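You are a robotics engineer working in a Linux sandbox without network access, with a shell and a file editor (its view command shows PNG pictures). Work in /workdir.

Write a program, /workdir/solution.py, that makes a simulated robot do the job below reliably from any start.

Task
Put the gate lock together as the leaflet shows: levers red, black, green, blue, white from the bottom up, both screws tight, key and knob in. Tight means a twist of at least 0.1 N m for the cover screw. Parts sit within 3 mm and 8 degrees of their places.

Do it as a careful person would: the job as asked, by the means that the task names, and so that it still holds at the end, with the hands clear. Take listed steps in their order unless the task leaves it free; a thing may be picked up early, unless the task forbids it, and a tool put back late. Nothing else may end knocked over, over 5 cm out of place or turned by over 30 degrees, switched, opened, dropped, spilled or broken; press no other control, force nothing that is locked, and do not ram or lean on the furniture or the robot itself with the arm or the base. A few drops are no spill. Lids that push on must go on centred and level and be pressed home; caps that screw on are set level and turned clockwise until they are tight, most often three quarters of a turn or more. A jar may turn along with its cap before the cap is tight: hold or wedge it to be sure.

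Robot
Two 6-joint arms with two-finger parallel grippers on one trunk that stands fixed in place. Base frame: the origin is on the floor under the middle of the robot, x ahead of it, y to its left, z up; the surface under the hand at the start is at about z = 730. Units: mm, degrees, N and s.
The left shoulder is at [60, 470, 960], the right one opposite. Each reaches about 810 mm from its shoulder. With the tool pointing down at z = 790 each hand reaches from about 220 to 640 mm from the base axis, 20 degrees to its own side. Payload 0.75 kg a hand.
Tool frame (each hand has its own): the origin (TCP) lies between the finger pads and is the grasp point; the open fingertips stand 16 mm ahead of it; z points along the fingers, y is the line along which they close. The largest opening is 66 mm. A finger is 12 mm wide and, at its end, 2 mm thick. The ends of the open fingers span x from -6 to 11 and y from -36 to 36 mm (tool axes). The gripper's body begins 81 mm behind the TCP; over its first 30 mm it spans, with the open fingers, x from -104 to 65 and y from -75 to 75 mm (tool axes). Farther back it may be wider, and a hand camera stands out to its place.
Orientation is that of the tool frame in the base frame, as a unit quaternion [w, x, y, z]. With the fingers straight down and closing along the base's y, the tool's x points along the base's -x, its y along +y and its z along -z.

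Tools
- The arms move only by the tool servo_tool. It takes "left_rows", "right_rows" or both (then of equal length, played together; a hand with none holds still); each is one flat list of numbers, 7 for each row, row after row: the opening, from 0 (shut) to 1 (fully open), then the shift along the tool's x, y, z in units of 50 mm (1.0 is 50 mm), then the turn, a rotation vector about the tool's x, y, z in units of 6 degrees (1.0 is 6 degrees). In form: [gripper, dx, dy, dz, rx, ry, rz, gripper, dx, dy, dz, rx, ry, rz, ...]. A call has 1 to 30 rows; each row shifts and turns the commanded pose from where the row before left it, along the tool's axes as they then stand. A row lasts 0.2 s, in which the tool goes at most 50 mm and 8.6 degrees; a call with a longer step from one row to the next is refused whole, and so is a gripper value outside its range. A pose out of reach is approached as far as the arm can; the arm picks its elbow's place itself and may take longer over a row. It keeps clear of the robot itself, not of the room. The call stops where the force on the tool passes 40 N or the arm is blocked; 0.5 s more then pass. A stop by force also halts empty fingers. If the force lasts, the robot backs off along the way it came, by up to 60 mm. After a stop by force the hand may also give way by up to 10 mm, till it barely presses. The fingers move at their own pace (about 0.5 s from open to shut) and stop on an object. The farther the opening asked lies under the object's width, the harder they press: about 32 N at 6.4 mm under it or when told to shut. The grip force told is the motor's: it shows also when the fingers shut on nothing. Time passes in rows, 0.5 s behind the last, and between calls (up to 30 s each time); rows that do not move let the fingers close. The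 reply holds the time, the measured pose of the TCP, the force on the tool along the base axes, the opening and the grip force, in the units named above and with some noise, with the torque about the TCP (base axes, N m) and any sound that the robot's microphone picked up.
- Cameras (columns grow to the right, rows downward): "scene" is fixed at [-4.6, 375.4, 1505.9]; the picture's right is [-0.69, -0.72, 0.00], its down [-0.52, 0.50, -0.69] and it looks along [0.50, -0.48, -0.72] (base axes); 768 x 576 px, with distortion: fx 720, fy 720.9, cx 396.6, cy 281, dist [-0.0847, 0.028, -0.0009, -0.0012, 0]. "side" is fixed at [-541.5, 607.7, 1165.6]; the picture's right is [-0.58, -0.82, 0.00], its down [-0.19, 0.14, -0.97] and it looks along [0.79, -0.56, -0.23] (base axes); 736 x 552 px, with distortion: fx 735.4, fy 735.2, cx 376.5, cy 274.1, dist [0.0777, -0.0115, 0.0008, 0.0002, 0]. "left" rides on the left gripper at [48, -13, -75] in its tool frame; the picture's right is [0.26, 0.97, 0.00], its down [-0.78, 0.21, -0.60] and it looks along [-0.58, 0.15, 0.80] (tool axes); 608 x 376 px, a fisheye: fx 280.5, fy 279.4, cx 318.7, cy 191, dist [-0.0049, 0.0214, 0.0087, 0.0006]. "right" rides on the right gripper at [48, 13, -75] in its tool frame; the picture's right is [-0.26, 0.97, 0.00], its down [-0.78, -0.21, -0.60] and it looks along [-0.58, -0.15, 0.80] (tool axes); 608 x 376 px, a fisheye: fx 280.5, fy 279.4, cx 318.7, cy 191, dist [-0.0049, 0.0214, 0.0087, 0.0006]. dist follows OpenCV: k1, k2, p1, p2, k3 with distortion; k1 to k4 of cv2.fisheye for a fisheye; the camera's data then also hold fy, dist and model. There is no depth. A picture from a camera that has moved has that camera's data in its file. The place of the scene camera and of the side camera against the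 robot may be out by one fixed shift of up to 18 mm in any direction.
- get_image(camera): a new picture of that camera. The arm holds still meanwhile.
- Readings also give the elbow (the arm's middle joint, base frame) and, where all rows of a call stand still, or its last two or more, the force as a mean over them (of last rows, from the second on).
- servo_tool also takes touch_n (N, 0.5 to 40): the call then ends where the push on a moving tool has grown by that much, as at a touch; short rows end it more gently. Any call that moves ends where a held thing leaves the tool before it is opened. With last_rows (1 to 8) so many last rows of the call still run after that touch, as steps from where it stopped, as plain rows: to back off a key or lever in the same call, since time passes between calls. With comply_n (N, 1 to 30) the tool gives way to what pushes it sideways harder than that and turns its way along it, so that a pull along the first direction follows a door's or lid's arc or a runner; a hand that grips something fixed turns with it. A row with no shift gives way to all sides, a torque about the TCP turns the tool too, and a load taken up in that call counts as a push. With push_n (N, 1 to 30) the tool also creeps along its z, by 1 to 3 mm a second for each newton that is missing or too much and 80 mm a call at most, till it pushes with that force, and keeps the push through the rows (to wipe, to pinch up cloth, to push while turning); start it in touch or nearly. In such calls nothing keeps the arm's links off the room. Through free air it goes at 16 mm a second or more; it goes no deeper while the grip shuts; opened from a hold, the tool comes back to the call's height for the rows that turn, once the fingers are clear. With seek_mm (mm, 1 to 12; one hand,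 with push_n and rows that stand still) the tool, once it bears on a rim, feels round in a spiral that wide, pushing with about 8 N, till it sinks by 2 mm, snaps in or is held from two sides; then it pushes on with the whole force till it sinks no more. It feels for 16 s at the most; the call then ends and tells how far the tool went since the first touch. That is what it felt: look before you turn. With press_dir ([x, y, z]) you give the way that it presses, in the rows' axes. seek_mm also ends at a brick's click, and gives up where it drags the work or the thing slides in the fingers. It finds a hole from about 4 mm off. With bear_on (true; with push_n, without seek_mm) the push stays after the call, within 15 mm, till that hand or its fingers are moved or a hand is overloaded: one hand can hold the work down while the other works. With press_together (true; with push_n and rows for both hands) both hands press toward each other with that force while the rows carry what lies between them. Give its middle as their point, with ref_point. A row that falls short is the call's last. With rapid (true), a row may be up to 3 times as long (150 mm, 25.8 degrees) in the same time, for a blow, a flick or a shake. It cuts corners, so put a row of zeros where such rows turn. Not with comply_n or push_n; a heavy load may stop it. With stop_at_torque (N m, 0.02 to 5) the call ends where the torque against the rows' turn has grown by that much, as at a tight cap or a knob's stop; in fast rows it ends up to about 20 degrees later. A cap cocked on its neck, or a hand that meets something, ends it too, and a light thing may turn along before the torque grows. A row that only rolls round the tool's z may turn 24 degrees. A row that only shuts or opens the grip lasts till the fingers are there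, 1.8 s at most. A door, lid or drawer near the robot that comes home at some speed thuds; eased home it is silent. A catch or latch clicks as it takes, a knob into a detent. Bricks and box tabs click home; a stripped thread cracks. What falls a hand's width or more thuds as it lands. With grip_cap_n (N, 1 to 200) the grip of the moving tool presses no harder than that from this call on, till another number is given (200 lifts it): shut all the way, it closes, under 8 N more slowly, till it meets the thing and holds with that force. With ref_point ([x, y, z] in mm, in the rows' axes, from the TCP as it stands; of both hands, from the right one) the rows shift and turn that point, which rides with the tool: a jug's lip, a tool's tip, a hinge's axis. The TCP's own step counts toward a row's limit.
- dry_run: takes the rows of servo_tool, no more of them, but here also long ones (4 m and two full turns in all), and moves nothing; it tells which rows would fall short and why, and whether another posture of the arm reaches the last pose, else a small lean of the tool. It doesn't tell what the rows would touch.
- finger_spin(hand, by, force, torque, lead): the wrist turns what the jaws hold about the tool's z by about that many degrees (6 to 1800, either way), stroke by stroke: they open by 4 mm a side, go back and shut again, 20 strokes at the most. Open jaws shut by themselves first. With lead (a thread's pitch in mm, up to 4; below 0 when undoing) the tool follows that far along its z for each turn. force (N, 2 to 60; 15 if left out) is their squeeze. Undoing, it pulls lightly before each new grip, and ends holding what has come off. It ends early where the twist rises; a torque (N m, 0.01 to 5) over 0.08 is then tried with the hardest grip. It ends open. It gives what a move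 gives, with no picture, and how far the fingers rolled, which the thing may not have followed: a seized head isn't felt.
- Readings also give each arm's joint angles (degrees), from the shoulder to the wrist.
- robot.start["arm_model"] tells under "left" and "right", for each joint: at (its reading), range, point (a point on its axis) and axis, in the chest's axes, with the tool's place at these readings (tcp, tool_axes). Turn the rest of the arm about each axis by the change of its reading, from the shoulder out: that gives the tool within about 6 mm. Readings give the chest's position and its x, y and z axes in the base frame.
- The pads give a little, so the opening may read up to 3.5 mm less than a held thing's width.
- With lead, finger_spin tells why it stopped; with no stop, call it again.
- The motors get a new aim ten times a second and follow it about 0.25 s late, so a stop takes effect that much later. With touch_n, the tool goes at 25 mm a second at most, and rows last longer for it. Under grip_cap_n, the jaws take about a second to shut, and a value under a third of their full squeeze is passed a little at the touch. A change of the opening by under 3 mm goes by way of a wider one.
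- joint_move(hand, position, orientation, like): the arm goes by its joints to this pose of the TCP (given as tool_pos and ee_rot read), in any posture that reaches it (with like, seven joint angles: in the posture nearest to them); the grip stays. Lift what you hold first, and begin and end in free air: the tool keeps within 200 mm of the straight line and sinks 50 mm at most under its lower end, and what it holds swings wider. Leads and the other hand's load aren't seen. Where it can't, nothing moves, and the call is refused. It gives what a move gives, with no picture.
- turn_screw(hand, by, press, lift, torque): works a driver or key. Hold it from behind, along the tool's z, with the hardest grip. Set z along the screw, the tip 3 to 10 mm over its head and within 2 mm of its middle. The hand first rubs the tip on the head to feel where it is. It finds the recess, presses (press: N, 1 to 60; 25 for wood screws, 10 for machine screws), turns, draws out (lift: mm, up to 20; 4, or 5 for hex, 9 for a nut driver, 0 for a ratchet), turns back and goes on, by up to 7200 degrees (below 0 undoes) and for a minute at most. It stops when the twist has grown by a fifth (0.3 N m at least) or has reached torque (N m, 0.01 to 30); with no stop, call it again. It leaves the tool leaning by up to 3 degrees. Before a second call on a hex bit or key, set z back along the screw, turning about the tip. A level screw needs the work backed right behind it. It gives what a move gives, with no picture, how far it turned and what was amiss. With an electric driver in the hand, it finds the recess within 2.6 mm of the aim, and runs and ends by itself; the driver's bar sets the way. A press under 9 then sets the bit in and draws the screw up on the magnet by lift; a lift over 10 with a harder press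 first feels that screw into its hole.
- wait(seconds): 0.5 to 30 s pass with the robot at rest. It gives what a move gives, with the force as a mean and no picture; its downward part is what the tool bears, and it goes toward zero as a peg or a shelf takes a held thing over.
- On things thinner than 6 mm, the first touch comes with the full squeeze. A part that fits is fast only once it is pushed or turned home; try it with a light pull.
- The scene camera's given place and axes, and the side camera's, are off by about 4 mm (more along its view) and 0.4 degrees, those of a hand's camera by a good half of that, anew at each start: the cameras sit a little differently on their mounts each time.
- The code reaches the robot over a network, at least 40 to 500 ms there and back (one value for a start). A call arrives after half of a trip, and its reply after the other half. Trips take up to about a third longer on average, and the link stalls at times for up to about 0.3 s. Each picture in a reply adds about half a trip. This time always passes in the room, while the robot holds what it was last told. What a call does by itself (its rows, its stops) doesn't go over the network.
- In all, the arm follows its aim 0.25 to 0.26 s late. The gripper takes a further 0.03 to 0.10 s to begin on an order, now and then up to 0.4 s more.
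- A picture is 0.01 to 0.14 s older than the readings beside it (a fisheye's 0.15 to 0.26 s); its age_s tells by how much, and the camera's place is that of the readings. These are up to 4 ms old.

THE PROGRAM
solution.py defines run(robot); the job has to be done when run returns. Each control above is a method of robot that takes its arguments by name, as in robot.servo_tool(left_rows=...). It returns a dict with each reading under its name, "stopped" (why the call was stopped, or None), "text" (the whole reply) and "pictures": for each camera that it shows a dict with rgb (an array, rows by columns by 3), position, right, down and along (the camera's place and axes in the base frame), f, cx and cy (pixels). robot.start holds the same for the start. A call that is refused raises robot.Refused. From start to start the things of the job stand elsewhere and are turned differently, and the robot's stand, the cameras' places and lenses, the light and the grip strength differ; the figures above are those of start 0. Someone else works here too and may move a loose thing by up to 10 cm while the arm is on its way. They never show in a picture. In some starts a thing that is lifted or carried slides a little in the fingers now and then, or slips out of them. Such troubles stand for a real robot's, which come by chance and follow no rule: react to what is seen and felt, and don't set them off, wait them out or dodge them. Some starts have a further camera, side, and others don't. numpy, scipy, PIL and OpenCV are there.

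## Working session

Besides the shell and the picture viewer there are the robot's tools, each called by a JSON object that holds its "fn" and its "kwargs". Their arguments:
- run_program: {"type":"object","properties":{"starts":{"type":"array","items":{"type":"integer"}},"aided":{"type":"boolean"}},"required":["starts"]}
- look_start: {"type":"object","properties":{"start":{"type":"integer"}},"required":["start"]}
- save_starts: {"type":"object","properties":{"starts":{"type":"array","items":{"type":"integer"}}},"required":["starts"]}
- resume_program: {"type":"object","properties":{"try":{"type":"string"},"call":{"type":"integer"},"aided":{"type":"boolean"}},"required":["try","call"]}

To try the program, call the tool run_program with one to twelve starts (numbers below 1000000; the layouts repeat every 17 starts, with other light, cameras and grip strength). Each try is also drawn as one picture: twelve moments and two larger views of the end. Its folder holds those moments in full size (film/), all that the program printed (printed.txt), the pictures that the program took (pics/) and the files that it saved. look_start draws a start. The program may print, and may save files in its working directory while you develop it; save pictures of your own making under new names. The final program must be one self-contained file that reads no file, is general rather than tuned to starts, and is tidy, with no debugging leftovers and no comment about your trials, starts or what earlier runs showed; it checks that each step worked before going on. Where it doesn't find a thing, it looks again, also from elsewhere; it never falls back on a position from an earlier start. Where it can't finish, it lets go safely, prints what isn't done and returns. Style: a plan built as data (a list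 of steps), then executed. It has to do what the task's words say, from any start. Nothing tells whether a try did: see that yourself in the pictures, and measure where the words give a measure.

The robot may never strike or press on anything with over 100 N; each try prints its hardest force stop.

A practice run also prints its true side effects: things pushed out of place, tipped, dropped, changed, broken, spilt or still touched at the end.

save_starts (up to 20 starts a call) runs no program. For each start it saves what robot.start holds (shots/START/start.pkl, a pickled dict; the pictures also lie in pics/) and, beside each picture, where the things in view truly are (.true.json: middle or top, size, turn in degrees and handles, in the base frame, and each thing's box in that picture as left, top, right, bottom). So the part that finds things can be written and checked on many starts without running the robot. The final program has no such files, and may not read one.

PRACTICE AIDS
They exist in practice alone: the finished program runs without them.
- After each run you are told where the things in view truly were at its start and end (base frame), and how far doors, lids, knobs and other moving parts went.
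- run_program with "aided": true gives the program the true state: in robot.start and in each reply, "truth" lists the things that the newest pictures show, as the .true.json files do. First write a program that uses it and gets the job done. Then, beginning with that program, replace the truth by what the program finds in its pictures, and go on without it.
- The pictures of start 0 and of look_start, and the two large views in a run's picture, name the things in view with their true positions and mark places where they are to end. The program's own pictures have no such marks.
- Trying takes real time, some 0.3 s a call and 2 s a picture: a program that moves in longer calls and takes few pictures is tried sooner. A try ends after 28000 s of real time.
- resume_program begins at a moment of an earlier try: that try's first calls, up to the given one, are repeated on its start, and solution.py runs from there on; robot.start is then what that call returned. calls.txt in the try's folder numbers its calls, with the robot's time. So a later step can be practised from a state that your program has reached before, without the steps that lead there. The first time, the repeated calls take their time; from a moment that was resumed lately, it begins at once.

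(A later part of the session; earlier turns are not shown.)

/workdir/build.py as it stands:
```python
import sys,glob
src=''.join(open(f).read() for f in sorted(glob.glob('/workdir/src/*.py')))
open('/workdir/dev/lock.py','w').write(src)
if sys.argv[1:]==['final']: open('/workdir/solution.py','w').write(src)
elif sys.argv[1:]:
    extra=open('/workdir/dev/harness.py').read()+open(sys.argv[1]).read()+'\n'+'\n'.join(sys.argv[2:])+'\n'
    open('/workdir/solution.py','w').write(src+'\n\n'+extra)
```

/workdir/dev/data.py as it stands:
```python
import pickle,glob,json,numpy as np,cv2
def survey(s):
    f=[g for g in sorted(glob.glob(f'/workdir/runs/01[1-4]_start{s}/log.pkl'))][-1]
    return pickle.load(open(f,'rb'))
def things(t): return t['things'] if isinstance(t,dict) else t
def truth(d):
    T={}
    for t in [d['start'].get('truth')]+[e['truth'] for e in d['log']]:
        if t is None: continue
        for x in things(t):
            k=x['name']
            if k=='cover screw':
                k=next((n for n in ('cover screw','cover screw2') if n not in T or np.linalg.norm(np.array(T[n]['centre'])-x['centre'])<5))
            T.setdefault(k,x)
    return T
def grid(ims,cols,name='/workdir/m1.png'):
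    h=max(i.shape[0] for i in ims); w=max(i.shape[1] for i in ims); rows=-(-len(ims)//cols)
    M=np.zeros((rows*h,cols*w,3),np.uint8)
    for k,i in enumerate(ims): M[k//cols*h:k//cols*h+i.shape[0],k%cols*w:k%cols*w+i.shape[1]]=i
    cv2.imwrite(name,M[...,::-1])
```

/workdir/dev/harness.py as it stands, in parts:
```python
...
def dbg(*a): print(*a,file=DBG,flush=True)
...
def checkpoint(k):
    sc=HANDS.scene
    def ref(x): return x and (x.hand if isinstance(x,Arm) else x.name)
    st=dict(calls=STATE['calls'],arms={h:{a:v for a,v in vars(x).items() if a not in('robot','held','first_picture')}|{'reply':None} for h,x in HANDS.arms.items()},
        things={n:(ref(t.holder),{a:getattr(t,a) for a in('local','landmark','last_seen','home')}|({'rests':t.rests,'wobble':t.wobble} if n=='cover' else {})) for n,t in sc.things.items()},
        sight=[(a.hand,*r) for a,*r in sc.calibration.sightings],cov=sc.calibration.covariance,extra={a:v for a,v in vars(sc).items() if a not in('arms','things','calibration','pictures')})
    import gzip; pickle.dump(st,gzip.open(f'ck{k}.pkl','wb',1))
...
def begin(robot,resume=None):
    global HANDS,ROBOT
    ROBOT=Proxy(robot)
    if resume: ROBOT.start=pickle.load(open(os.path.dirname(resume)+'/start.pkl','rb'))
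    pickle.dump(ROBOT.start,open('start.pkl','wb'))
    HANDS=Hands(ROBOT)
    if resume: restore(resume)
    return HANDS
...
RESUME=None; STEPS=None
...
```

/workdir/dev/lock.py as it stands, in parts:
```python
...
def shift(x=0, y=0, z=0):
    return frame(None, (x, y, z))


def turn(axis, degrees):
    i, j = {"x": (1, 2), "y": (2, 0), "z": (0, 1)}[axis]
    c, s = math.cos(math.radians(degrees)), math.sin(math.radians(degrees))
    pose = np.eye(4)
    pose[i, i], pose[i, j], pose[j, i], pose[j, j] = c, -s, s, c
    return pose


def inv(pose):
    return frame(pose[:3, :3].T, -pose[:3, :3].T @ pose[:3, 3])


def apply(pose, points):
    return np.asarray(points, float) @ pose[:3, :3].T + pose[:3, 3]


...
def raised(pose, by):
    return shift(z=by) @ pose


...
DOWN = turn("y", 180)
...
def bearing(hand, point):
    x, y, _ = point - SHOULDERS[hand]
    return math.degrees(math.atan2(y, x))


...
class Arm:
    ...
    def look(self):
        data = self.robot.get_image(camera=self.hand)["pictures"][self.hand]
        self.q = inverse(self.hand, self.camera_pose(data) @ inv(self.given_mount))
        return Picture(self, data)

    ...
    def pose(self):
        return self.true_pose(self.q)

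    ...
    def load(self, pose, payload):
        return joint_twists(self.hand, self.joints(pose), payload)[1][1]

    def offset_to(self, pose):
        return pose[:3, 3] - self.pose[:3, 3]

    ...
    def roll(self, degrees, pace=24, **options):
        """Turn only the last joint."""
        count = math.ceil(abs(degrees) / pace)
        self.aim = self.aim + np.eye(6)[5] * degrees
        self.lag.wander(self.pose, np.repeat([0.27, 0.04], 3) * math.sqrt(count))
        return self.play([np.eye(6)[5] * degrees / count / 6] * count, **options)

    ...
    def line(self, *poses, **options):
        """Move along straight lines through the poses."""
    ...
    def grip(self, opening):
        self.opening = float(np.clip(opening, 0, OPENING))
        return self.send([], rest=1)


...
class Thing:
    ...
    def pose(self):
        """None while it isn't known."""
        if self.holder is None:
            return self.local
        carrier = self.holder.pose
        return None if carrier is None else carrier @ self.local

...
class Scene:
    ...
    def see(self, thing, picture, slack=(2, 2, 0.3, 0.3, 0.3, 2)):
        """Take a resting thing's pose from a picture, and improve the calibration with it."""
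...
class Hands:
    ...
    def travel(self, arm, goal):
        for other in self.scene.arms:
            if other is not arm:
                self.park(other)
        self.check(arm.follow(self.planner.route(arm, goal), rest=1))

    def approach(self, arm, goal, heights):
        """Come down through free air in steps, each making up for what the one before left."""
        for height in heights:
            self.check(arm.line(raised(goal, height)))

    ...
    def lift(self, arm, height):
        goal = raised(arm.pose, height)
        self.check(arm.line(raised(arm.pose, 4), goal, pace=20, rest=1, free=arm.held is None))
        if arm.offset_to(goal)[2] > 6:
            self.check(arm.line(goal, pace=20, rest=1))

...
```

View /workdir/start0/pics/000_scene.png

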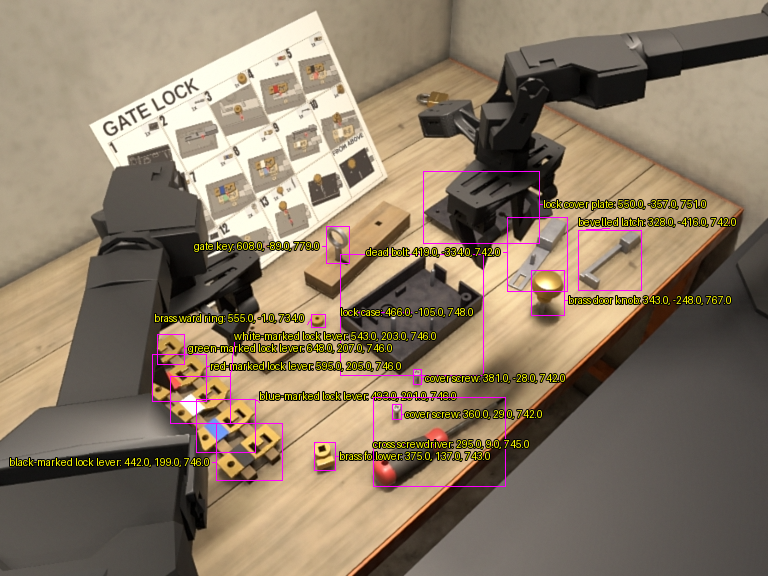

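```bash
cd /workdir; for r in 026 027 028 029 030 031; do echo == $r; grep -E "twist|stroke|roll|spin|TRUE|screw" runs/${r}_start1/dbg.txt runs/${r}_start1/printed.txt 2>/dev/null | sed -e 's/.*txt://; s/  */ /g' | cut -c1-200 | tail -22; done
```

```text
== 026
screw in cover [-68.61 43.14 -10.22 -0.6 1.24 30.35]
screw in cover [-69.44 43.05 -9.72 -0.27 0.8 30.35]
[('lock cover plate', [410.0, -67.0, 767.0], [760.0, 775.0]), ('cover screw', [450.0, 4.0, 761.0], [749.0, 773.0]), ('cover screw', [254.0, 125.0, 742.0], [730.0, 754.0]), ('screw block', [525.0, 80.0
== 027
 !! finger_spin 125 the grip shut on nothing ['fingers rolled: 151.0', 'strokes: 3', 'stopped: the grip shut on nothing']
['time: 207.6', 'fingers rolled: 151.0', 'strokes: 3', 'stopped: the grip shut on nothing'] 207.6 [-51.44 58.93 46.39 2.59 66.02 125.5 ] [ 0.79 -0.68 -11.05] 0.4 [ 1.4 -2.2 2.2]
[('lock case', [410.0, -66.0, 748.0], [730.0, 767.0], -86.0), ('lock cover plate', [409.0, -66.0, 767.0], [760.0, 775.0], -86.0), ('cover screw', [448.0, 5.0, 761.0], [749.0, 773.0], 86.0), ('cover sc
 !! finger_spin 127 the jaws are shut, and hold nothing ['fingers rolled: 0.0', 'strokes: 0', 'stopped: the jaws are shut, and hold nothing']
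['time: 210.0', 'fingers rolled: 0.0', 'strokes: 0', 'stopped: the jaws are shut, and hold nothing'] 210.0 [-51.41 58.89 46.46 2.5 65.96 125.5 ] [ 0.78 -0.75 -11.06] 0.4 [ 1.9 -1.8 2. ]
[('lock case', [410.0, -66.0, 748.0], [730.0, 767.0], -86.0), ('lock cover plate', [409.0, -66.0, 767.0], [760.0, 775.0], -86.0), ('cover screw', [448.0, 5.0, 761.0], [749.0, 773.0], 86.0), ('cover sc
 !! finger_spin 129 the jaws are shut, and hold nothing ['fingers rolled: 0.0', 'strokes: 0', 'stopped: the jaws are shut, and hold nothing']
['time: 212.5', 'fingers rolled: 0.0', 'strokes: 0', 'stopped: the jaws are shut, and hold nothing'] 212.5 [-51.41 58.89 46.46 2.5 65.96 125.5 ] [ 0.78 -0.75 -11.06] 0.3 [ 1.2 -3. 2.6]
[('lock case', [410.0, -66.0, 748.0], [730.0, 767.0], -86.0), ('lock cover plate', [409.0, -66.0, 767.0], [760.0, 775.0], -86.0), ('cover screw', [448.0, 5.0, 761.0], [749.0, 773.0], 86.0), ('cover sc
== 028
 !! finger_spin 125 None ['fingers rolled: 450.0', 'strokes: 5']
[('lock case', [409.0, -66.0, 748.0], [730.0, 767.0], -86.0), ('lock cover plate', [409.0, -67.0, 767.0], [760.0, 775.0], -86.0), ('cover screw', [447.0, 5.0, 760.0], [748.0, 772.0], 178.0)]
 !! finger_spin 127 the grip shut on nothing ['fingers rolled: 60.0', 'strokes: 1', 'stopped: the grip shut on nothing']
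[('lock case', [410.0, -68.0, 748.0], [730.0, 767.0], -87.0), ('lock cover plate', [410.0, -68.0, 767.0], [760.0, 775.0], -87.0), ('cover screw', [450.0, 2.0, 760.0], [748.0, 772.0], 174.0)]
== 029
stroke 0 187.1 [-2.45 0.6 -2.37] -0.01899239939263219
 rolled stopped in row 6 (left hand): the torque grew by the amount asked; the commanded pose is now the measured one -74.9 [-1.94 -0.87 -3.13] [-0.3 0.1 -0.5] -0.014481211171251923 9.4
[('lock case', [411.0, -66.0, 748.0], [730.0, 767.0], -87.0), ('cover screw', [451.0, 4.0, 761.0], [749.0, 773.0], 147.0)]
[{'name': 'cover screw', 'centre': [451.0, 4.0, 761.0], 'size': [11.0, 11.0, 24.0], 'yaw': 147.0, 'tilt': 0, 'foot_top_z': [749.0, 773.0]}, {'name': 'cover screw', 'centre': [254.0, 125.0, 742.0], 'si
== 030
stroke 1 198.1 [-1.53 0.66 -2.63] 0.00904641199000763
 rolled None 148.0 [-1.8 -0.03 -2.5 ] [-1. 0.9 9.2] 0.021268545585641063 10.0
[('lock case', [411.0, -66.0, 748.0], [730.0, 767.0], -87.0), ('cover screw', [450.0, 4.0, 759.0], [747.0, 771.0], 24.0)]
stroke 2 210.8 [-0.26 0.57 -2.69] -0.028077576456785214
 rolled None 147.6 [-0.52 -0.42 -2.39] [-5.7 8.6 6.4] -0.014736133771490478 9.6
[('lock case', [411.0, -66.0, 748.0], [730.0, 767.0], -87.0), ('cover screw', [450.0, 4.0, 759.0], [747.0, 771.0], 88.0)]
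stroke 3 223.4 [-2.14 0.62 -2.65] -0.017369677285966792
 rolled None 147.6 [-1.94 0.23 -2.72] [-0.3 1.7 1.9] 0.03556457207315007 9.2
[('lock case', [411.0, -66.0, 748.0], [730.0, 767.0], -87.0), ('cover screw', [450.0, 4.0, 758.0], [746.0, 770.0], 144.0)]
stroke 4 236.2 [-0.83 1.04 -2.83] -0.010003301326923172
 rolled None 147.5 [-1.27 -0.27 -2.47] [ 1.2 0.4 10.2] 0.007389199858666745 9.5
[('lock case', [411.0, -66.0, 748.0], [730.0, 767.0], -87.0), ('cover screw', [450.0, 4.0, 757.0], [745.0, 769.0], -152.0)]
stroke 5 248.9 [-0.72 0.07 -2.89] 0.014076805786137426
 rolled None 147.8 [-1.25 -0.04 -3.37] [ 1.8 -1.9 6.5] -0.014351543458965927 9.0
[('lock case', [411.0, -66.0, 748.0], [730.0, 767.0], -87.0), ('cover screw', [450.0, 4.0, 756.0], [744.0, 768.0], -91.0)]
stroke 6 261.6 [-0.8 1.65 -2.6 ] -0.00908049429888258
 rolled None 147.6 [ 0.15 -0.33 -3.53] [-4.1 5.5 0.3] 0.010526194350002429 9.2
[('lock case', [411.0, -66.0, 748.0], [730.0, 767.0], -87.0), ('cover screw', [450.0, 5.0, 755.0], [743.0, 767.0], -40.0)]
stroke 7 274.4 [-1.09 0.27 -2.98] -0.03836074040616962
 rolled stopped in row 9 (left hand): the held thing left the tool; the commanded pose is now the measured one 3.5 [-1.79 -2.08 -3.06] [ 0. -1.6 0.4] 0.010692445100481063 0.2
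[('lock case', [418.0, -70.0, 748.0], [730.0, 767.0], -90.0), ('cover screw', [461.0, -2.0, 755.0], [743.0, 767.0], -122.0)]
[{'name': 'cover screw', 'centre': [461.0, -2.0, 755.0], 'size': [11.0, 11.0, 24.0], 'yaw': -122.0, 'tilt': 0, 'foot_top_z': [743.0, 767.0]}, {'name': 'cover screw', 'centre': [254.0, 125.0, 742.0], '
== 031
stroke 0 185.1 [-1.13 -0.26 -2.25] 0.008205189043494624
 rolled None 147.5 [-4.26 1.93 -2.57] [ 1.1 -0.4 0.5] 0.007373470683905545 9.5
[('lock case', [412.0, -67.0, 748.0], [730.0, 767.0], -88.0), ('cover screw', [452.0, 3.0, 760.0], [748.0, 772.0], -36.0)]
stroke 1 198.6 [ 0.72 -1.19 -2.35] 0.011806150473218237
 rolled None 147.5 [ 1.57 -1.17 -3.43] [-0.2 -0.9 0.3] -0.012279894600592629 9.6
[('lock case', [410.0, -67.0, 748.0], [730.0, 767.0], -87.0), ('cover screw', [449.0, 4.0, 759.0], [747.0, 771.0], 25.0)]
stroke 2 211.0 [-0.04 0.31 -2.34] -0.004150177179608035
 rolled None 147.7 [-1.5 0.36 -1.93] [-6.1 7.2 4.9] -0.00728632274768151 9.5
[('lock case', [411.0, -67.0, 748.0], [730.0, 767.0], -87.0), ('cover screw', [450.0, 3.0, 759.0], [747.0, 771.0], 89.0)]
stroke 3 223.5 [-0.94 0.21 -2.28] -0.012769154275692206
 rolled None 148.1 [ 1.22 -0.59 -3.02] [-2.9 3.5 -0.3] 0.019072044309912047 9.8
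[('lock case', [410.0, -67.0, 748.0], [730.0, 767.0], -86.0), ('cover screw', [448.0, 4.0, 758.0], [746.0, 770.0], 145.0)]
stroke 4 236.2 [ 0.51 0.95 -2.3 ] -0.07392604473209313
 rolled None 147.6 [ 0.1 -0.07 -2.01] [-1.7 1.8 8.4] 0.04471026996938074 9.7
[('lock case', [410.0, -67.0, 748.0], [730.0, 767.0], -87.0), ('cover screw', [449.0, 4.0, 757.0], [745.0, 769.0], -150.0)]
stroke 5 249.9 [-1.83 0.51 -2.03] 0.05987763347703407
 rolled None 147.9 [-5.1 2.36 -2.55] [ 5.7 -6.6 6.7] 0.03188841016911338 9.6
[('lock case', [411.0, -68.0, 748.0], [730.0, 767.0], -87.0), ('cover screw', [451.0, 2.0, 756.0], [744.0, 768.0], -80.0)]
stroke 6 263.4 [-1.21 -0.04 -2.01] -0.01684076871703922
 rolled False 147.75625215132584 [-2.55 0.71 -2.62] [-1.5 1.8 2.5] 0.021950454990590618 9.2
[('lock case', [411.0, -68.0, 748.0], [730.0, 767.0], -87.0), ('cover screw', [450.0, 2.0, 755.0], [743.0, 767.0], -19.0)]
stroke 7 295.6 [-0.34 0.75 -2.13] -0.019798607920869352
```

```bash
cd /workdir; tail -40 runs/031_start1/printed.txt | cut -c1-420; echo; tail -30 runs/031_start1/calls.txt | cut -c1-160; ls dev; tail -60 runs/031_start1/solution.py
```

```text
ck25 176
cpu 2

225 293.8 s servo_tool
226 294.7 s servo_tool
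227 295.6 s servo_tool
228 296.7 s servo_tool
229 297.5 s servo_tool
230 297.7 s get_image
231 298.7 s servo_tool
232 298.8 s get_image
233 299.8 s servo_tool
234 300.0 s get_image
235 300.9 s servo_tool
236 301.1 s get_image
237 302.0 s servo_tool
238 302.2 s get_image
239 303.1 s servo_tool
240 303.3 s get_image
241 304.5 s servo_tool
242 304.6 s get_image
243 305.6 s servo_tool
244 305.7 s get_image
245 306.7 s servo_tool
246 306.9 s get_image
247 307.8 s servo_tool
248 308.1 s get_image
249 309.2 s servo_tool
250 309.4 s get_image
251 310.3 s servo_tool
252 310.5 s get_image
253 311.8 s servo_tool
254 311.9 s get_image
__pycache__
bundle.py
c1.py
c2.py
c3.py
c4.py
cal.pkl
cam.py
caseD.pkl
caseT.pkl
colours.pkl
d1.py
d2.py
data.py
ed.py
ex.py
f1.py
f2.py
f3.py
f4.py
g1.py
g2.py
g3.py
g4.py
g5.py
h1.py
harness.py
k1.py
k2.py
k3.py
k4.py
kin.py
l1.py
l2.py
l3.py
l4.py
lg.sh
lock.py
models0.py
mont.py
o1
o2
openmask.pkl
p1.py
p2.py
p3.py
pf.py
rackT.pkl
rect.py
s1.py
sc0.pkl
sc1.pkl
sc10.pkl
sc11.pkl
sc12.pkl
sc13.pkl
sc14.pkl
sc15.pkl
sc16.pkl
sc2.pkl
sc3.pkl
sc4.pkl
sc5.pkl
sc6.pkl
sc7.pkl
sc8.pkl
sc9.pkl
shape.py
showidx.py
showlog.py
sim.py
sim2.py
t1.py
t2.py
t3.py
t4.py
t5.py
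t6.py
t7.py
t8.py
util.py
v2.py
vf.py
w1.py
w2.py
w3.py
w4.py
x0.py
x1.py
x10.py
x11.py
x2.py
x3.py
x4.py
x5.py
x6.py
x7.py
x8.py
x9.py
    HANDS=Hands(ROBOT)
    if resume: restore(resume)
    return HANDS
def finish():
    pickle.dump(LOG,open('fits.pkl','wb')); print('cpu',round(time.process_time()))
CALLS=[]
_send=Arm.send
def send(self,aims,rest=0,**o):
    a0,q0,t0=self.aim.copy(),self.q.copy(),self.robot.t
    r=_send(self,aims,rest,**o)
    CALLS.append(dict(call=STATE['calls'],hand=self.hand,aim0=a0,q0=q0,aims=np.array(aims),rest=rest,q=self.q.copy(),t0=t0,t=self.robot.t,force=self.force,held=self.held and self.held.name,stopped=r,pose=self.pose,tag=STATE.get('tag'),lagstate=self.lag.state.copy(),direction=self.direction.copy(),torque=self.reply[self.hand+'_wrist_torque']))
    return r
Arm.send=send
_finish=finish
def finish(): pickle.dump(CALLS,open('calls.pkl','wb')); _finish()

def run(robot):
    try: main(robot)
    except Setback as e: print('setback',e)
    except Exception: print(traceback.format_exc())
    finish()
def tr(H,*names): dbg([ (x['name'],x['centre'],x.get('foot_top_z'),x['yaw']) for x in H.robot.last if any(n in x['name'] for n in names) and x['centre'][2]>745])
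LAST7=1; LEAN=6; HAND_='left'; N=12
def main(robot):
    global SEEN
    SEEN=0.3
    H=begin(robot,RESUME); STATE['log']=True
    sc=H.scene; th=sc.things['first screw']; base=sc.things['cover']; arm=H.arms[HAND_]
    head=apply(base.pose,(-68,43,2.6+7.3))
    out=math.degrees(math.atan2(*(head-SHOULDERS[arm.hand])[1::-1]))
    def tool(h,roll=0): return shift(*apply(base.pose,(-68,43,h)))@turn('z',out)@turn('y',-LEAN)@DOWN@shift(z=-16)@turn('z',roll)
    def off(): return apply(inv(tool(2.6)@shift(z=16)),apply(arm.pose,(0,0,16)))
    arm.opening=21
    H.travel(arm,raised(tool(5),34))
    sc.see(base,arm.look())
    arm.roll(-150)
    H.approach(arm,tool(5,-150),(22,14,8))
    for k in range(N):
        if k==6: checkpoint(25); print('ck25',STATE['calls'])
        H.approach(arm,tool(4,-150),(5,2,0))
        dbg('stroke',k,H.robot.t,off(),arm.twist)
        arm.grip(0); dbg('   shut',off(),arm.force,arm.twist)
        if k>=6:
            for j in range(20):
                r=arm.roll(15,pace=15); arm.look(); dbg('   step',r,arm.q[5].round(1),(arm.aim-arm.q)[5].round(2),off(),arm.force,round(arm.twist,3),arm.width,[(x['centre'],x['yaw']) for x in H.robot.last if x['name'] in('cover screw','lock case') and x['centre'][2]>745])
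                if r or arm.twist>0.2: return
        r=k<6 and arm.roll(300); dbg('   rolled',r,arm.q[5],off(),arm.force,arm.twist,arm.width)
        if r:
            for j in range(2):
                r2=arm.roll(20,pace=10); dbg('   more',r2,arm.q[5],off(),arm.force,arm.twist,arm.width)
        arm.grip(21); dbg('   open',off(),arm.force)
        arm.line(raised(arm.pose,7))
        arm.roll(-150-arm.q[5]); dbg('   back',off())
        arm.look(); tr(H,'screw','case')
        if r: break
    dbg([x for x in H.robot.last if 'cover screw' in x['name']])
    H.lift(arm,40)
    checkpoint(24); print('ck24',STATE['calls'])

RESUME='/workdir/runs/026_start1/ck22.pkl'
```

```bash
cd /workdir; grep -E "step|shut" runs/031_start1/dbg.txt | sed -e 's/  */ /g' | cut -c1-220 | tail -42
```

```text
 shut [-1.68 0.03 -2.08] [-2.2 1.3 10.4] -0.005347457236246953
 shut [ 0.43 1. -2.7 ] [ 5.1 -6.2 0.6] -0.030775364836203065
 shut [-0.21 -0.09 -2.02] [-1.2 2.3 4.6] 0.01650084887196819
 shut [-0.96 0.49 -2.46] [ 4.6 -6. -0.1] 0.016168739690060163
 shut [ 0.4 0.07 -1.98] [-3.9 6.2 4.4] 0.020002899147044128
 shut [-1.67 -0.9 -1.76] [ 0.7 -0.6 9.2] 0.02376262957588567
 shut [-1.24 0.31 -2. ] [ 0.6 -1.4 5.2] 0.016801902905589503
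 step None -137.2 1.12 [-2.19 0.43 -2.03] [1.5 0.2 4.6] 0.021 9.5 [([411.0, -68.0, 748.0], -87.0), ([450.0, 2.0, 756.0], -94.0)]
 step None -122.2 1.15 [-2.09 0.56 -1.82] [-2.5 1.3 2.6] 0.051 9.4 [([411.0, -68.0, 748.0], -87.0), ([450.0, 2.0, 756.0], -109.0)]
 step None -107.3 1.25 [-2.11 0.32 -2.27] [-3.8 2.5 3.1] 0.035 9.4 [([411.0, -68.0, 748.0], -87.0), ([450.0, 2.0, 756.0], -124.0)]
 step None -92.2 1.16 [-2.06 0.42 -1.79] [ 1.4 -1. 9.8] 0.038 9.5 [([411.0, -68.0, 748.0], -87.0), ([450.0, 2.0, 756.0], -139.0)]
 step None -77.6 1.57 [-1.87 0.41 -2.21] [-2.2 3.6 3.5] 0.055 9.4 [([411.0, -68.0, 748.0], -87.0), ([450.0, 2.0, 756.0], -153.0)]
 step None -62.3 1.19 [-1.7 0.42 -2.19] [-0.7 1. 5.8] 0.036 9.4 [([411.0, -68.0, 748.0], -87.0), ([450.0, 2.0, 756.0], -168.0)]
 step None -47.0 0.98 [-1.85 0.67 -2.18] [-0.8 1.1 10.7] -0.017 9.4 [([411.0, -68.0, 748.0], -87.0), ([450.0, 2.0, 756.0], 177.0)]
 step None -32.0 0.95 [-2.05 0.74 -2.31] [-0.9 0.5 11.1] 0.015 9.4 [([411.0, -68.0, 748.0], -87.0), ([450.0, 2.0, 756.0], 162.0)]
 step None -17.1 1.02 [-1.63 0.75 -2.48] [-0.2 1.3 7.3] 0.03 9.4 [([411.0, -68.0, 748.0], -87.0), ([450.0, 2.0, 756.0], 147.0)]
 step None -2.2 1.11 [-1.88 0.92 -2.39] [-0.7 0.5 10.9] 0.023 9.3 [([411.0, -68.0, 748.0], -87.0), ([450.0, 2.0, 756.0], 132.0)]
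 step None 12.7 1.26 [-2. 1.19 -2.34] [ 0.5 -0.2 10.8] 0.051 9.3 [([411.0, -68.0, 748.0], -87.0), ([450.0, 2.0, 756.0], 117.0)]
 step None 27.9 1.07 [-1.88 1.39 -2.54] [-2.7 4.8 4.7] 0.031 9.3 [([411.0, -68.0, 748.0], -87.0), ([450.0, 2.0, 756.0], 102.0)]
 step None 42.8 1.16 [-2.3 1.04 -2.5 ] [-1.4 1.9 7.7] 0.012 9.3 [([411.0, -68.0, 748.0], -87.0), ([450.0, 2.0, 755.0], 87.0)]
 step None 57.9 1.02 [-2.43 1.34 -2.5 ] [-2.3 2.6 8.8] -0.004 9.2 [([411.0, -68.0, 748.0], -87.0), ([450.0, 2.0, 755.0], 72.0)]
 step None 72.4 1.51 [-2.53 1.18 -2.47] [-1.8 1.6 9.5] 0.025 9.7 [([411.0, -68.0, 748.0], -87.0), ([450.0, 2.0, 755.0], 58.0)]
 step None 87.8 1.17 [-2.38 1.04 -2.64] [-1.6 3.5 2.3] -0.0 9.7 [([411.0, -68.0, 748.0], -87.0), ([450.0, 2.0, 755.0], 42.0)]
 step None 102.7 1.28 [-2.53 1.02 -2.46] [-0.9 1.8 3.9] 0.002 9.7 [([411.0, -68.0, 748.0], -87.0), ([450.0, 2.0, 755.0], 27.0)]
 step None 117.5 1.41 [-2.32 0.98 -2.74] [-2.2 2.2 3.1] 0.041 9.7 [([411.0, -68.0, 748.0], -87.0), ([450.0, 2.0, 755.0], 12.0)]
 step None 132.9 1.01 [-2.38 0.94 -2.86] [-0.8 1.6 2.9] 0.009 9.2 [([411.0, -68.0, 748.0], -87.0), ([450.0, 2.0, 755.0], -4.0)]
 step None 147.8 1.18 [-2.55 0.71 -2.62] [-1.5 1.8 2.5] 0.022 9.2 [([411.0, -68.0, 748.0], -87.0), ([450.0, 2.0, 755.0], -19.0)]
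 shut [-0.79 0.78 -2.27] [-3. 4.9 1.8] -0.038993494652365825
 step None -137.4 1.24 [-1.81 0.85 -2.37] [-3.7 4.9 1.9] -0.005 9.5 [([411.0, -68.0, 748.0], -87.0), ([450.0, 2.0, 755.0], -33.0)]
 step None -122.2 1.05 [-1.89 0.73 -2.66] [-3.9 4.3 1.9] 0.009 9.5 [([411.0, -68.0, 748.0], -87.0), ([450.0, 2.0, 755.0], -47.0)]
 step None -107.4 1.25 [-1.7 0.81 -2.59] [-3.2 4.3 2.3] 0.033 9.4 [([411.0, -68.0, 748.0], -87.0), ([450.0, 2.0, 755.0], -62.0)]
 step None -92.4 1.2 [-1.69 0.99 -2.37] [0.6 0.3 4.4] 0.009 9.4 [([411.0, -68.0, 748.0], -87.0), ([450.0, 2.0, 755.0], -77.0)]
 step None -77.2 1.05 [-2.17 1. -2.34] [0.6 0. 4.3] -0.0 9.4 [([411.0, -68.0, 748.0], -87.0), ([450.0, 2.0, 755.0], -92.0)]
 step None -62.5 1.31 [-2.22 1.13 -2.22] [0.8 1.4 3.9] 0.054 9.4 [([411.0, -68.0, 748.0], -87.0), ([450.0, 2.0, 755.0], -105.0)]
 step None -47.9 1.72 [-1.79 0.54 -2.29] [ 0.2 -0.1 6.6] 0.118 9.0 [([411.0, -68.0, 748.0], -87.0), ([450.0, 2.0, 755.0], -115.0)]
 step None -33.2 2.03 [-1.3 0.1 -2.26] [-2.7 2.9 10.2] 0.119 9.1 [([411.0, -68.0, 748.0], -87.0), ([450.0, 2.0, 755.0], -118.0)]
 step None -17.4 1.19 [-0.07 0.04 -2.51] [-5.3 7.2 3.7] 0.068 9.1 [([411.0, -68.0, 748.0], -87.0), ([450.0, 2.0, 755.0], -118.0)]
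 step None -2.4 1.25 [-0.14 0.76 -2.18] [-2.1 3.7 6.2] 0.041 8.4 [([411.0, -68.0, 748.0], -88.0), ([451.0, 1.0, 755.0], -119.0)]
 step None 13.2 0.63 [-0.25 2.25 -2.33] [-3.5 5.1 8.5] -0.044 6.8 [([412.0, -69.0, 748.0], -88.0), ([452.0, 0.0, 755.0], -118.0)]
 step None 27.4 1.38 [-0.43 3.86 -2.33] [-5.7 6.2 6.2] 0.09 4.5 [([412.0, -70.0, 748.0], -88.0), ([453.0, 0.0, 755.0], -118.0)]
 step stopped in row 1 (left hand): the held thing left the tool; the commanded pose is now the measured one 41.1 -0.07 [-2.34 4.19 -1.97] [-1.8 4.2 -0.4] 0.013 0.0 [([412.0, -72.0, 748.0], -89.0), ([454.0, -4.0, 755.0],
```

```bash
cd /workdir; for r in runs/03[67]_*; do echo $r $(grep -E "grip \w+ 0.0" $r/dbg.txt | awk '{print $2, $6}' | head -8); done; for r in 026_start1 031_start1; do grep -h "grip" runs/$r/dbg.txt | head -3; done; grep -E "c44[0-9]|c45[0-9]|c46|c47|grip|approach" runs/037_start1/dbg.txt | tail -30 | cut -c1-150
```

```text
runs/036_start1
runs/036_start2
runs/036_start3
runs/036_start4
runs/037_start1
runs/037_start2
runs/037_start3
runs/037_start5
  grip left 0 -> 9.8 32.9
  grip left 16 -> 15.8 0.0
  grip left 0 -> 9.5 33.1
  grip left 21 -> 20.3 0.0
  grip left 0 -> 9.6 33.0
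  grip right 37 -> 37.4 0.1
  approach 8 [ 2.49 -1.28  1.02] [-0.04  0.13  0.37]
  grip right 0 -> 9.4 32.8
  approach 25 [-1.39 -0.71  1.41] [-0.1  -0.17 -0.24]
  approach 20 [-2.45 -0.44 -0.17] [-0.14  0.28 -0.18]
  approach 17.5 [-0.67 -0.29  0.94] [ 0.19 -0.11  0.17]
  approach 16 [0.44 1.05 0.7 ] [ 0.13 -0.15  0.17]
  approach 15 [0.53 1.14 1.7 ] [ 0.13 -0.17  0.17]
  grip right 16 -> 16.3 0.0
   #183 c444 COVER 0.69/546 [-0.04  0.64  0.46  0.04  0.12  0.16]
   #184 c444 SCREW 0.68/52 [-0.54  0.03 -0.08  0.01 -0.05 -0.02]
   #185 c444 SCREW 0.84/54 [ 2.86 -1.01 -6.17  3.27 11.14  0.06]
   #186 c446 COVER 0.69/713 [ 0.12 -1.17  0.47  0.56 -0.83 -0.66]
   #187 c450 COVER 0.81/539 [-1.06  0.97 -0.32  1.1   0.18  0.43]
  approach 0 [1.01 1.23 3.66] [ 0.28 -0.46 -0.14]
  grip right 0 -> 9.5 33.2
  grip right 21 -> 20.5 0.0
  approach 0 [0.64 1.14 1.96] [ 0.01  0.08 -0.07]
  grip right 0 -> 9.3 33.1
  grip right 21 -> 20.5 0.1
  approach 0 [-0.08 -0.48 -0.73] [-0.01 -0.04 -0.04]
  grip right 0 -> 9.6 33.0
  grip left 31.0 -> 30.7 0.0
  grip right 14.7 -> 14.4 0.0
  approach 0 [1.54 0.78 3.23] [ 0.35 -0.05 -2.53]
  grip right 0 -> 9.4 32.4
  grip right 21 -> 20.5 0.1
  approach 0 [ 1.13  1.09 -0.7 ] [-0.23 -0.04 -0.21]
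  grip right 0 -> 9.4 32.8
  grip right 21 -> 20.7 0.0
```

```bash
cd /workdir; cat dev/p1.py | head -60; cat dev/g4.py | head -60; python3 - <<'E'
import json,glob
t=json.load(open(glob.glob('/workdir/shots/0/pics/*scene*.true.json')[0]))
t=t['things'] if isinstance(t,dict) else t
for x in t: print({k:v for k,v in x.items() if k!='box'})
E
```

```text
from util import *
import sys
NM={'screw1':'first screw','screw2':'second screw',**{c:c+' lever' for c in LV}}
def scene_for(s):
    A,P,T,TP,G=loadcal(s); sc=Scene(list(A.values()))
    for n,(sh,p) in TP.items(): sc.things[NM.get(n,n)].put(p)
    sc.things['block']=Thing('block',KEY_BLOCK,local=sc.things['key'].pose)
    sc.things['rails']=Thing('rails',RAILS,local=sc.things['white lever'].pose)
    return sc,P
def d(m,th):
    return f'{m.arm.hand[0]}{angle(m.grasp.pose[:3,2],-UP)*np.sign(m.grasp.pose[2,0]+1e-9):.0f}{"*" if m.grasp.width!=th.grasps[0].width else ""}/{m.cost:.0f}'
if __name__=='__main__':
  for s in range(int(sys.argv[1]),17,2):
    sc,P=scene_for(s); pl=Planner(sc); out=[]; t=time.process_time()
    for st in PLAN:
        if not isinstance(st,Insert): continue
        th=sc.things[st.part]; goal=sc.things[st.base].pose@st.seat; o=[]
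        for k in range(3):
            m=pl.next_move(th,raised(goal,st.drop))
            o.append('--' if m is None else d(m,th))
            if m is None or m.final: break
            th.put(m.goal)
        out.append(st.part[:4]+':'+'>'.join(o))
        th.put(goal)
    print(s,' '.join(out),round(time.process_time()-t,1),flush=True)
from util import *
import sys,lock
NM={'screw1':'first screw','screw2':'second screw',**{c:c+' lever' for c in LV}}
ORDER=['case',*[c+' lever' for c in LV],'cover','bolt','latch','knob','key block','key','follower','ring','first screw','second screw']
for s in map(int,sys.argv[1].split(',')):
    A,P,T=load(s); TP={NM.get(n,n):p for n,(sh,p) in truth_poses(T).items()}; TP['key block']=TP['key']@shift(50,0,-6)
    t=time.time(); seed=int(sys.argv[2])
    if seed:
        P=P[2:] if seed%2 else P
        for a in A.values(): a.errors=np.random.default_rng([seed,s,len(a.hand)]).normal(size=21)*ERROR_SIGMA*.7
    for a in A.values(): seat_camera(a,[p for p in P if p.arm is a])
    for p in P: p.update()
    for a in A.values(): a.table_colour=table_colour([p for p in P if p.arm is a])
    sc=Scene(list(A.values())); out=[]
    sc.find_all(P)
    L=[n for n in ORDER[:6]+['bolt','latch'] if sc.things[n].local is not None]
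    a=np.array([TP[n][:2,3] for n in L]); b=np.array([sc.things[n].pose[:2,3] for n in L]); ok=np.linalg.norm(a-b,axis=1)<25; a,b=a[ok],b[ok]
    ca,cb=a.mean(0),b.mean(0); H=(a-ca).T@(b-cb); G=shift(*cb)@turn('z',np.degrees(np.arctan2(H[0,1]-H[1,0],H[0,0]+H[1,1])))@shift(*-ca)
    for n in ORDER:
        th=sc.things[n]; tg=[G@TP[k] for k in TP if k==n or 'screw' in n and 'screw' in k]
        def d(p):
            return min(np.linalg.norm(apply(p,th.shape.corners)-apply(q@turn('z',g),th.shape.corners),axis=1).mean() for q in tg for g in (th.turns if n!='knob' else ANY_TURN))
        pass
        e=99 if th.local is None else d(th.pose)
        out.append(f"{n[:3]}!{e:.0f}" if e>(8 if n in("cover","knob") else 3.5) else "")
    print(s,' '.join(out),round(time.time()-t),flush=True)
    if seed: continue
    for p in P: p.materials=p.responses=None
    for a in A.values(): a.robot=a.first_picture=None
    pickle.dump((sc,P,G),open(f'sc{s}.pkl','wb'))
{'name': 'lock case', 'centre': [466.0, -105.0, 748.0], 'size': [170.0, 120.0, 37.0], 'yaw': -89.0, 'tilt': 0, 'foot_top_z': [730.0, 767.0]}
{'name': 'dead bolt', 'centre': [419.0, -334.0, 742.0], 'size': [156.0, 26.0, 25.0], 'yaw': -77.0, 'tilt': 0, 'foot_top_z': [730.0, 755.0]}
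{'name': 'brass ward ring', 'centre': [555.0, -1.0, 734.0], 'size': [19.0, 19.0, 9.0], 'yaw': 26.0, 'tilt': 0, 'foot_top_z': [730.0, 739.0]}
{'name': 'red-marked lock lever', 'centre': [595.0, 205.0, 746.0], 'size': [77.0, 36.0, 4.0], 'yaw': -88.0, 'tilt': 0, 'foot_top_z': [744.0, 748.0]}
{'name': 'black-marked lock lever', 'centre': [442.0, 199.0, 746.0], 'size': [77.0, 32.0, 4.0], 'yaw': -88.0, 'tilt': 0, 'foot_top_z': [744.0, 748.0]}
{'name': 'green-marked lock lever', 'centre': [648.0, 207.0, 746.0], 'size': [77.0, 34.0, 4.0], 'yaw': -88.0, 'tilt': 0, 'foot_top_z': [744.0, 748.0]}
{'name': 'blue-marked lock lever', 'centre': [493.0, 201.0, 746.0], 'size': [77.0, 33.0, 4.0], 'yaw': -88.0, 'tilt': 0, 'foot_top_z': [744.0, 748.0]}
{'name': 'white-marked lock lever', 'centre': [543.0, 203.0, 746.0], 'size': [77.0, 38.0, 4.0], 'yaw': -88.0, 'tilt': 0, 'foot_top_z': [744.0, 748.0]}
{'name': 'bevelled latch', 'centre': [328.0, -416.0, 742.0], 'size': [144.0, 32.0, 24.0], 'yaw': -91.0, 'tilt': 0, 'foot_top_z': [730.0, 754.0]}
{'name': 'brass follower', 'centre': [375.0, 137.0, 743.0], 'size': [27.0, 22.0, 25.0], 'yaw': -24.0, 'tilt': 0, 'foot_top_z': [730.0, 755.0]}
{'name': 'lock cover plate', 'centre': [550.0, -357.0, 751.0], 'size': [170.0, 120.0, 15.0], 'yaw': -88.0, 'tilt': 0, 'foot_top_z': [744.0, 759.0]}
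{'name': 'gate key', 'centre': [608.0, -89.0, 779.0], 'size': [10.0, 36.0, 86.0], 'yaw': -80.0, 'tilt': 0, 'foot_top_z': [736.0, 822.0]}
{'name': 'brass door knob', 'centre': [343.0, -248.0, 767.0], 'size': [46.0, 46.0, 75.0], 'yaw': 119.0, 'tilt': 0, 'foot_top_z': [730.0, 805.0]}
{'name': 'cover screw', 'centre': [360.0, 29.0, 742.0], 'size': [11.0, 11.0, 24.0], 'yaw': 164.0, 'tilt': 0, 'foot_top_z': [730.0, 754.0]}
{'name': 'cover screw', 'centre': [381.0, -28.0, 742.0], 'size': [11.0, 11.0, 24.0], 'yaw': -37.0, 'tilt': 0, 'foot_top_z': [730.0, 754.0]}
{'name': 'cross screwdriver', 'centre': [295.0, 9.0, 745.0], 'size': [204.0, 34.0, 31.0], 'yaw': -98.0, 'tilt': 0, 'foot_top_z': [730.0, 761.0], 'handles': [[302.0, 65.0, 745.0]]}
```

```bash
cd /workdir; for r in runs/03[67]_*; do echo $r $(grep -E "grip \w+ 0 " $r/dbg.txt | awk '{print $2, $6}' | head -8); done; cat dev/util.py | head -40
```

```text
runs/036_start1
runs/036_start2
runs/036_start3
runs/036_start4
runs/037_start1 right 32.8 left 33.0 left 33.0 left 33.0 left 32.9 left 33.3 right 32.8 left 32.8
runs/037_start2 right 33.4 right 33.2 left 32.7 right 32.9 left 33.2 left 33.2 left 32.8 left 32.6
runs/037_start3 right 33.4 right 32.8 right 33.0 right 32.5 left 32.6 right 32.4 right 32.9 right 32.8
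runs/037_start5 right 27.8 right 28.1 left 28.4 left 27.6 left 28.3 left 27.8
from lock import *
from data import *
import time
np.set_printoptions(precision=2,suppress=True,linewidth=200)
LV={'red':(5.9,-2),'black':(1.4,-7),'green':(4.4,-4),'blue':(2.8,-8),'white':(7.3,-3)}
LVS={c:lever(c,*p) for c,p in LV.items()}
def truth_poses(T):
    out={}
    M={'lock case':('case',CASE,(0,0)),'dead bolt':('bolt',BOLT,(0,0)),'bevelled latch':('latch',LATCH,(0,-6)),'brass ward ring':('ring',RING,(0,0)),
       'brass follower':('follower',FOLLOWER,(-2.7,0)),'lock cover plate':('cover',COVER,(0,0)),'gate key':('key',KEY,(0,0)),'brass door knob':('knob',KNOB,(0,0)),
       'cover screw':('screw1',SCREW,(0,0)),'cover screw2':('screw2',SCREW,(0,0))}
    for c in LV: M[c+'-marked lock lever']=(c,LVS[c],(27.5,-LV[c][0]/2))
    for k,(n,sh,o) in M.items():
        if k in T:
            t=T[k]; z=t['foot_top_z'][0] if n!='cover' else t['centre'][2]-7
            out[n]=(sh,shift(*t['centre'][:2],z)@turn('z',t['yaw'])@shift(-o[0],-o[1]))
    return out
class Rb: pass
def load(s):
    d=survey(s); rb=Rb(); rb.start=d['start']; A={h:Arm(rb,h) for h in SHOULDERS}
    P=[]
    for e in [dict(hand=h,data=rb.start['pictures'][h],width=rb.start[h+'_width']) for h in A]+d['log']:
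        a=A[e['hand']]; a.q=inverse(a.hand,a.camera_pose(e['data'])@inv(a.given_mount)); a.width=e['width']; P.append(Picture(a,e['data']))
    return A,P,truth(d)
def draw(pic,items,scale=1,crop=None,fingers=True):
    im=cv2.resize(pic.rgb,None,fx=scale,fy=scale,interpolation=cv2.INTER_CUBIC)
    for k,it in enumerate(items):
        sh,T=it[:2]; col=it[2] if len(it)>2 else (0,255,0)
        for u in pic.outline(sh,T,pic.fingers() if fingers else [])[1]:
            x,y=np.round((u+.5)*scale-.5).astype(int); im[y:y+1+(scale>2),x:x+1+(scale>2)]=col
    if crop is not None:
        c,r=crop; x,y=(np.array(c)*scale).astype(int); r=int(r*scale)
        im=cv2.copyMakeBorder(im,r,r,r,r,cv2.BORDER_CONSTANT); x=int(np.clip(x,0,im.shape[1]-2*r)); y=int(np.clip(y,0,im.shape[0]-2*r)); im=im[y:y+2*r,x:x+2*r]
    return im
def loadcal(s):
    A,P,T=load(s); C,L=pickle.load(open('/workdir/dev/cal.pkl','rb'))[s]; TP=truth_poses(T)
    for h,a in A.items(): a.errors,a.mount=C[h]
    for p in P: p.update()
    a=np.array([TP[n][1][:2,3] for n in L]); b=np.array([L[n][:2,3] for n in L])
    ca,cb=a.mean(0),b.mean(0); H=(a-ca).T@(b-cb); th=np.degrees(np.arctan2(H[0,1]-H[1,0],H[0,0]+H[1,1]))
```

```bash
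cd /workdir; cat > dev/x12.py <<'E'
def tr(H): 
    return [(x['centre'],x['yaw']) for x in H.robot.last if x['name'] in('cover screw','lock case') and x['centre'][2]>745]
def setup(robot):
    global H,sc,arm,base,tool,off
    H=begin(robot,RESUME); STATE['log']=True
    sc=H.scene; base=sc.things['cover']; arm=H.arms['right']
    head=apply(base.pose,(-68,43,2.6))
    out=bearing(arm.hand,head)
    def tool(h,roll=0,e=0): return shift(*apply(base.pose,(-68,43,2.6+h)))@turn('z',out)@turn('y',-LEAN)@DOWN@turn('z',roll)@shift(-e,0,-16)
    def off(): return apply(inv(arm.pose@shift(z=16)),apply(base.pose,(-68,43,4.6)))
LEAN=4
def main(robot):
    setup(robot)
    arm.opening=21
    H.travel(arm,raised(tool(2),34))
    sc.see(base,arm.look()); dbg('start',tr(H),arm.q)
    arm.roll(-150)
    H.approach(arm,tool(2,-150),(22,14,8,4,2,0))
    for k in range(7):
        if np.linalg.norm(arm.offset_to(tool(2,-150))[:2])>1.3:
            arm.line(raised(arm.pose,8)); H.approach(arm,tool(2,-150),(5,2,0))
        dbg('stroke',k,H.robot.t,off(),arm.twist)
        if k==6: break
        arm.grip(0)
        r=arm.roll(300); dbg('   rolled',r,arm.q[5],off(),arm.force,arm.twist,arm.width)
        if r: break
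        arm.grip(21)
        arm.roll(-150-arm.q[5]); dbg('   back',off())
        arm.look(); dbg(tr(H))
    checkpoint(25); print('ck25',STATE['calls'])
    arm.grip(0)
    for j in range(15):
        r=arm.roll(20); arm.look(); dbg('   step',r,arm.q[5].round(1),(arm.aim-arm.q)[5].round(2),off(),arm.force,round(arm.twist,3),arm.width,tr(H))
        if r or arm.twist>0.08: break
    arm.grip(21)
    H.lift(arm,20)
    checkpoint(24); print('ck24',STATE['calls'])
E
python3 build.py dev/x12.py "RESUME='/workdir/runs/037_start1/ck13.pkl'"
```

```text
(no output)
```

{"fn": "resume_program", "kwargs": {"try": "037_start1", "call": 444, "aided": true}}

```text
start 1: the program ran to its end; ended at 692 s after 88 calls; force stops 0; side effects: none; picture: runs/040_start1/film.png
truly, at the start (base frame, mm): lock case middle [408.0, -64.0, 748.0], turned -86.0 degrees; dead bolt middle [362.0, -250.0, 742.0], turned 89.0 degrees; brass ward ring middle [570.0, 152.0, 734.0], turned 164.0 degrees; red-marked lock lever middle [447.0, 190.0, 746.0], turned -90.0 degrees; black-marked lock lever middle [293.0, 190.0, 746.0], turned -90.0 degrees; green-marked lock lever middle [500.0, 190.0, 746.0], turned -90.0 degrees; blue-marked lock lever middle [345.0, 190.0, 746.0], turned -90.0 degrees; white-marked lock lever middle [394.0, 190.0, 746.0], turned -90.0 degrees; bevelled latch middle [275.0, -320.0, 742.0], turned 64.0 degrees; brass follower middle [427.0, 281.0, 743.0], turned 91.0 degrees; lock cover plate middle [516.0, -306.0, 751.0], turned -88.0 degrees; gate key middle [527.0, -33.0, 779.0], turned -92.0 degrees; brass door knob middle [556.0, -80.0, 767.0], turned 178.0 degrees; cover screw middle [269.0, 35.0, 742.0], turned -116.0 degrees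; cover screw middle [254.0, 125.0, 742.0], turned -74.0 degrees; cross screwdriver middle [250.0, -108.0, 745.0], turned -95.0 degrees
truly, at the end (base frame, mm): lock case middle [404.0, -90.0, 748.0], turned -84.0 degrees; dead bolt middle [406.0, -120.0, 746.0], turned -84.0 degrees; brass ward ring middle [369.0, -96.0, 738.0], turned 92.0 degrees; red-marked lock lever middle [399.0, -78.0, 740.0], turned -82.0 degrees; black-marked lock lever middle [401.0, -78.0, 744.0], turned -82.0 degrees; green-marked lock lever middle [399.0, -78.0, 748.0], turned -82.0 degrees; blue-marked lock lever middle [400.0, -78.0, 752.0], turned -82.0 degrees; white-marked lock lever middle [397.0, -78.0, 756.0], turned -85.0 degrees; bevelled latch middle [447.0, -114.0, 746.0], turned -84.0 degrees; brass follower middle [434.0, -66.0, 747.0], turned -83.0 degrees; lock cover plate middle [404.0, -90.0, 767.0], turned -84.0 degrees; gate key middle [527.0, -33.0, 779.0], turned -92.0 degrees; brass door knob middle [556.0, -80.0, 767.0], turned 178.0 degrees; cover screw middle [269.0, 35.0, 742.0], turned -116.0 degrees; cover screw middle [440.0, -18.0, 756.0], turned -75.0 degrees; key block middle [525.0, -83.0, 745.0], turned -92.0 degrees
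ck25 499
ck24 532
cpu 3
```

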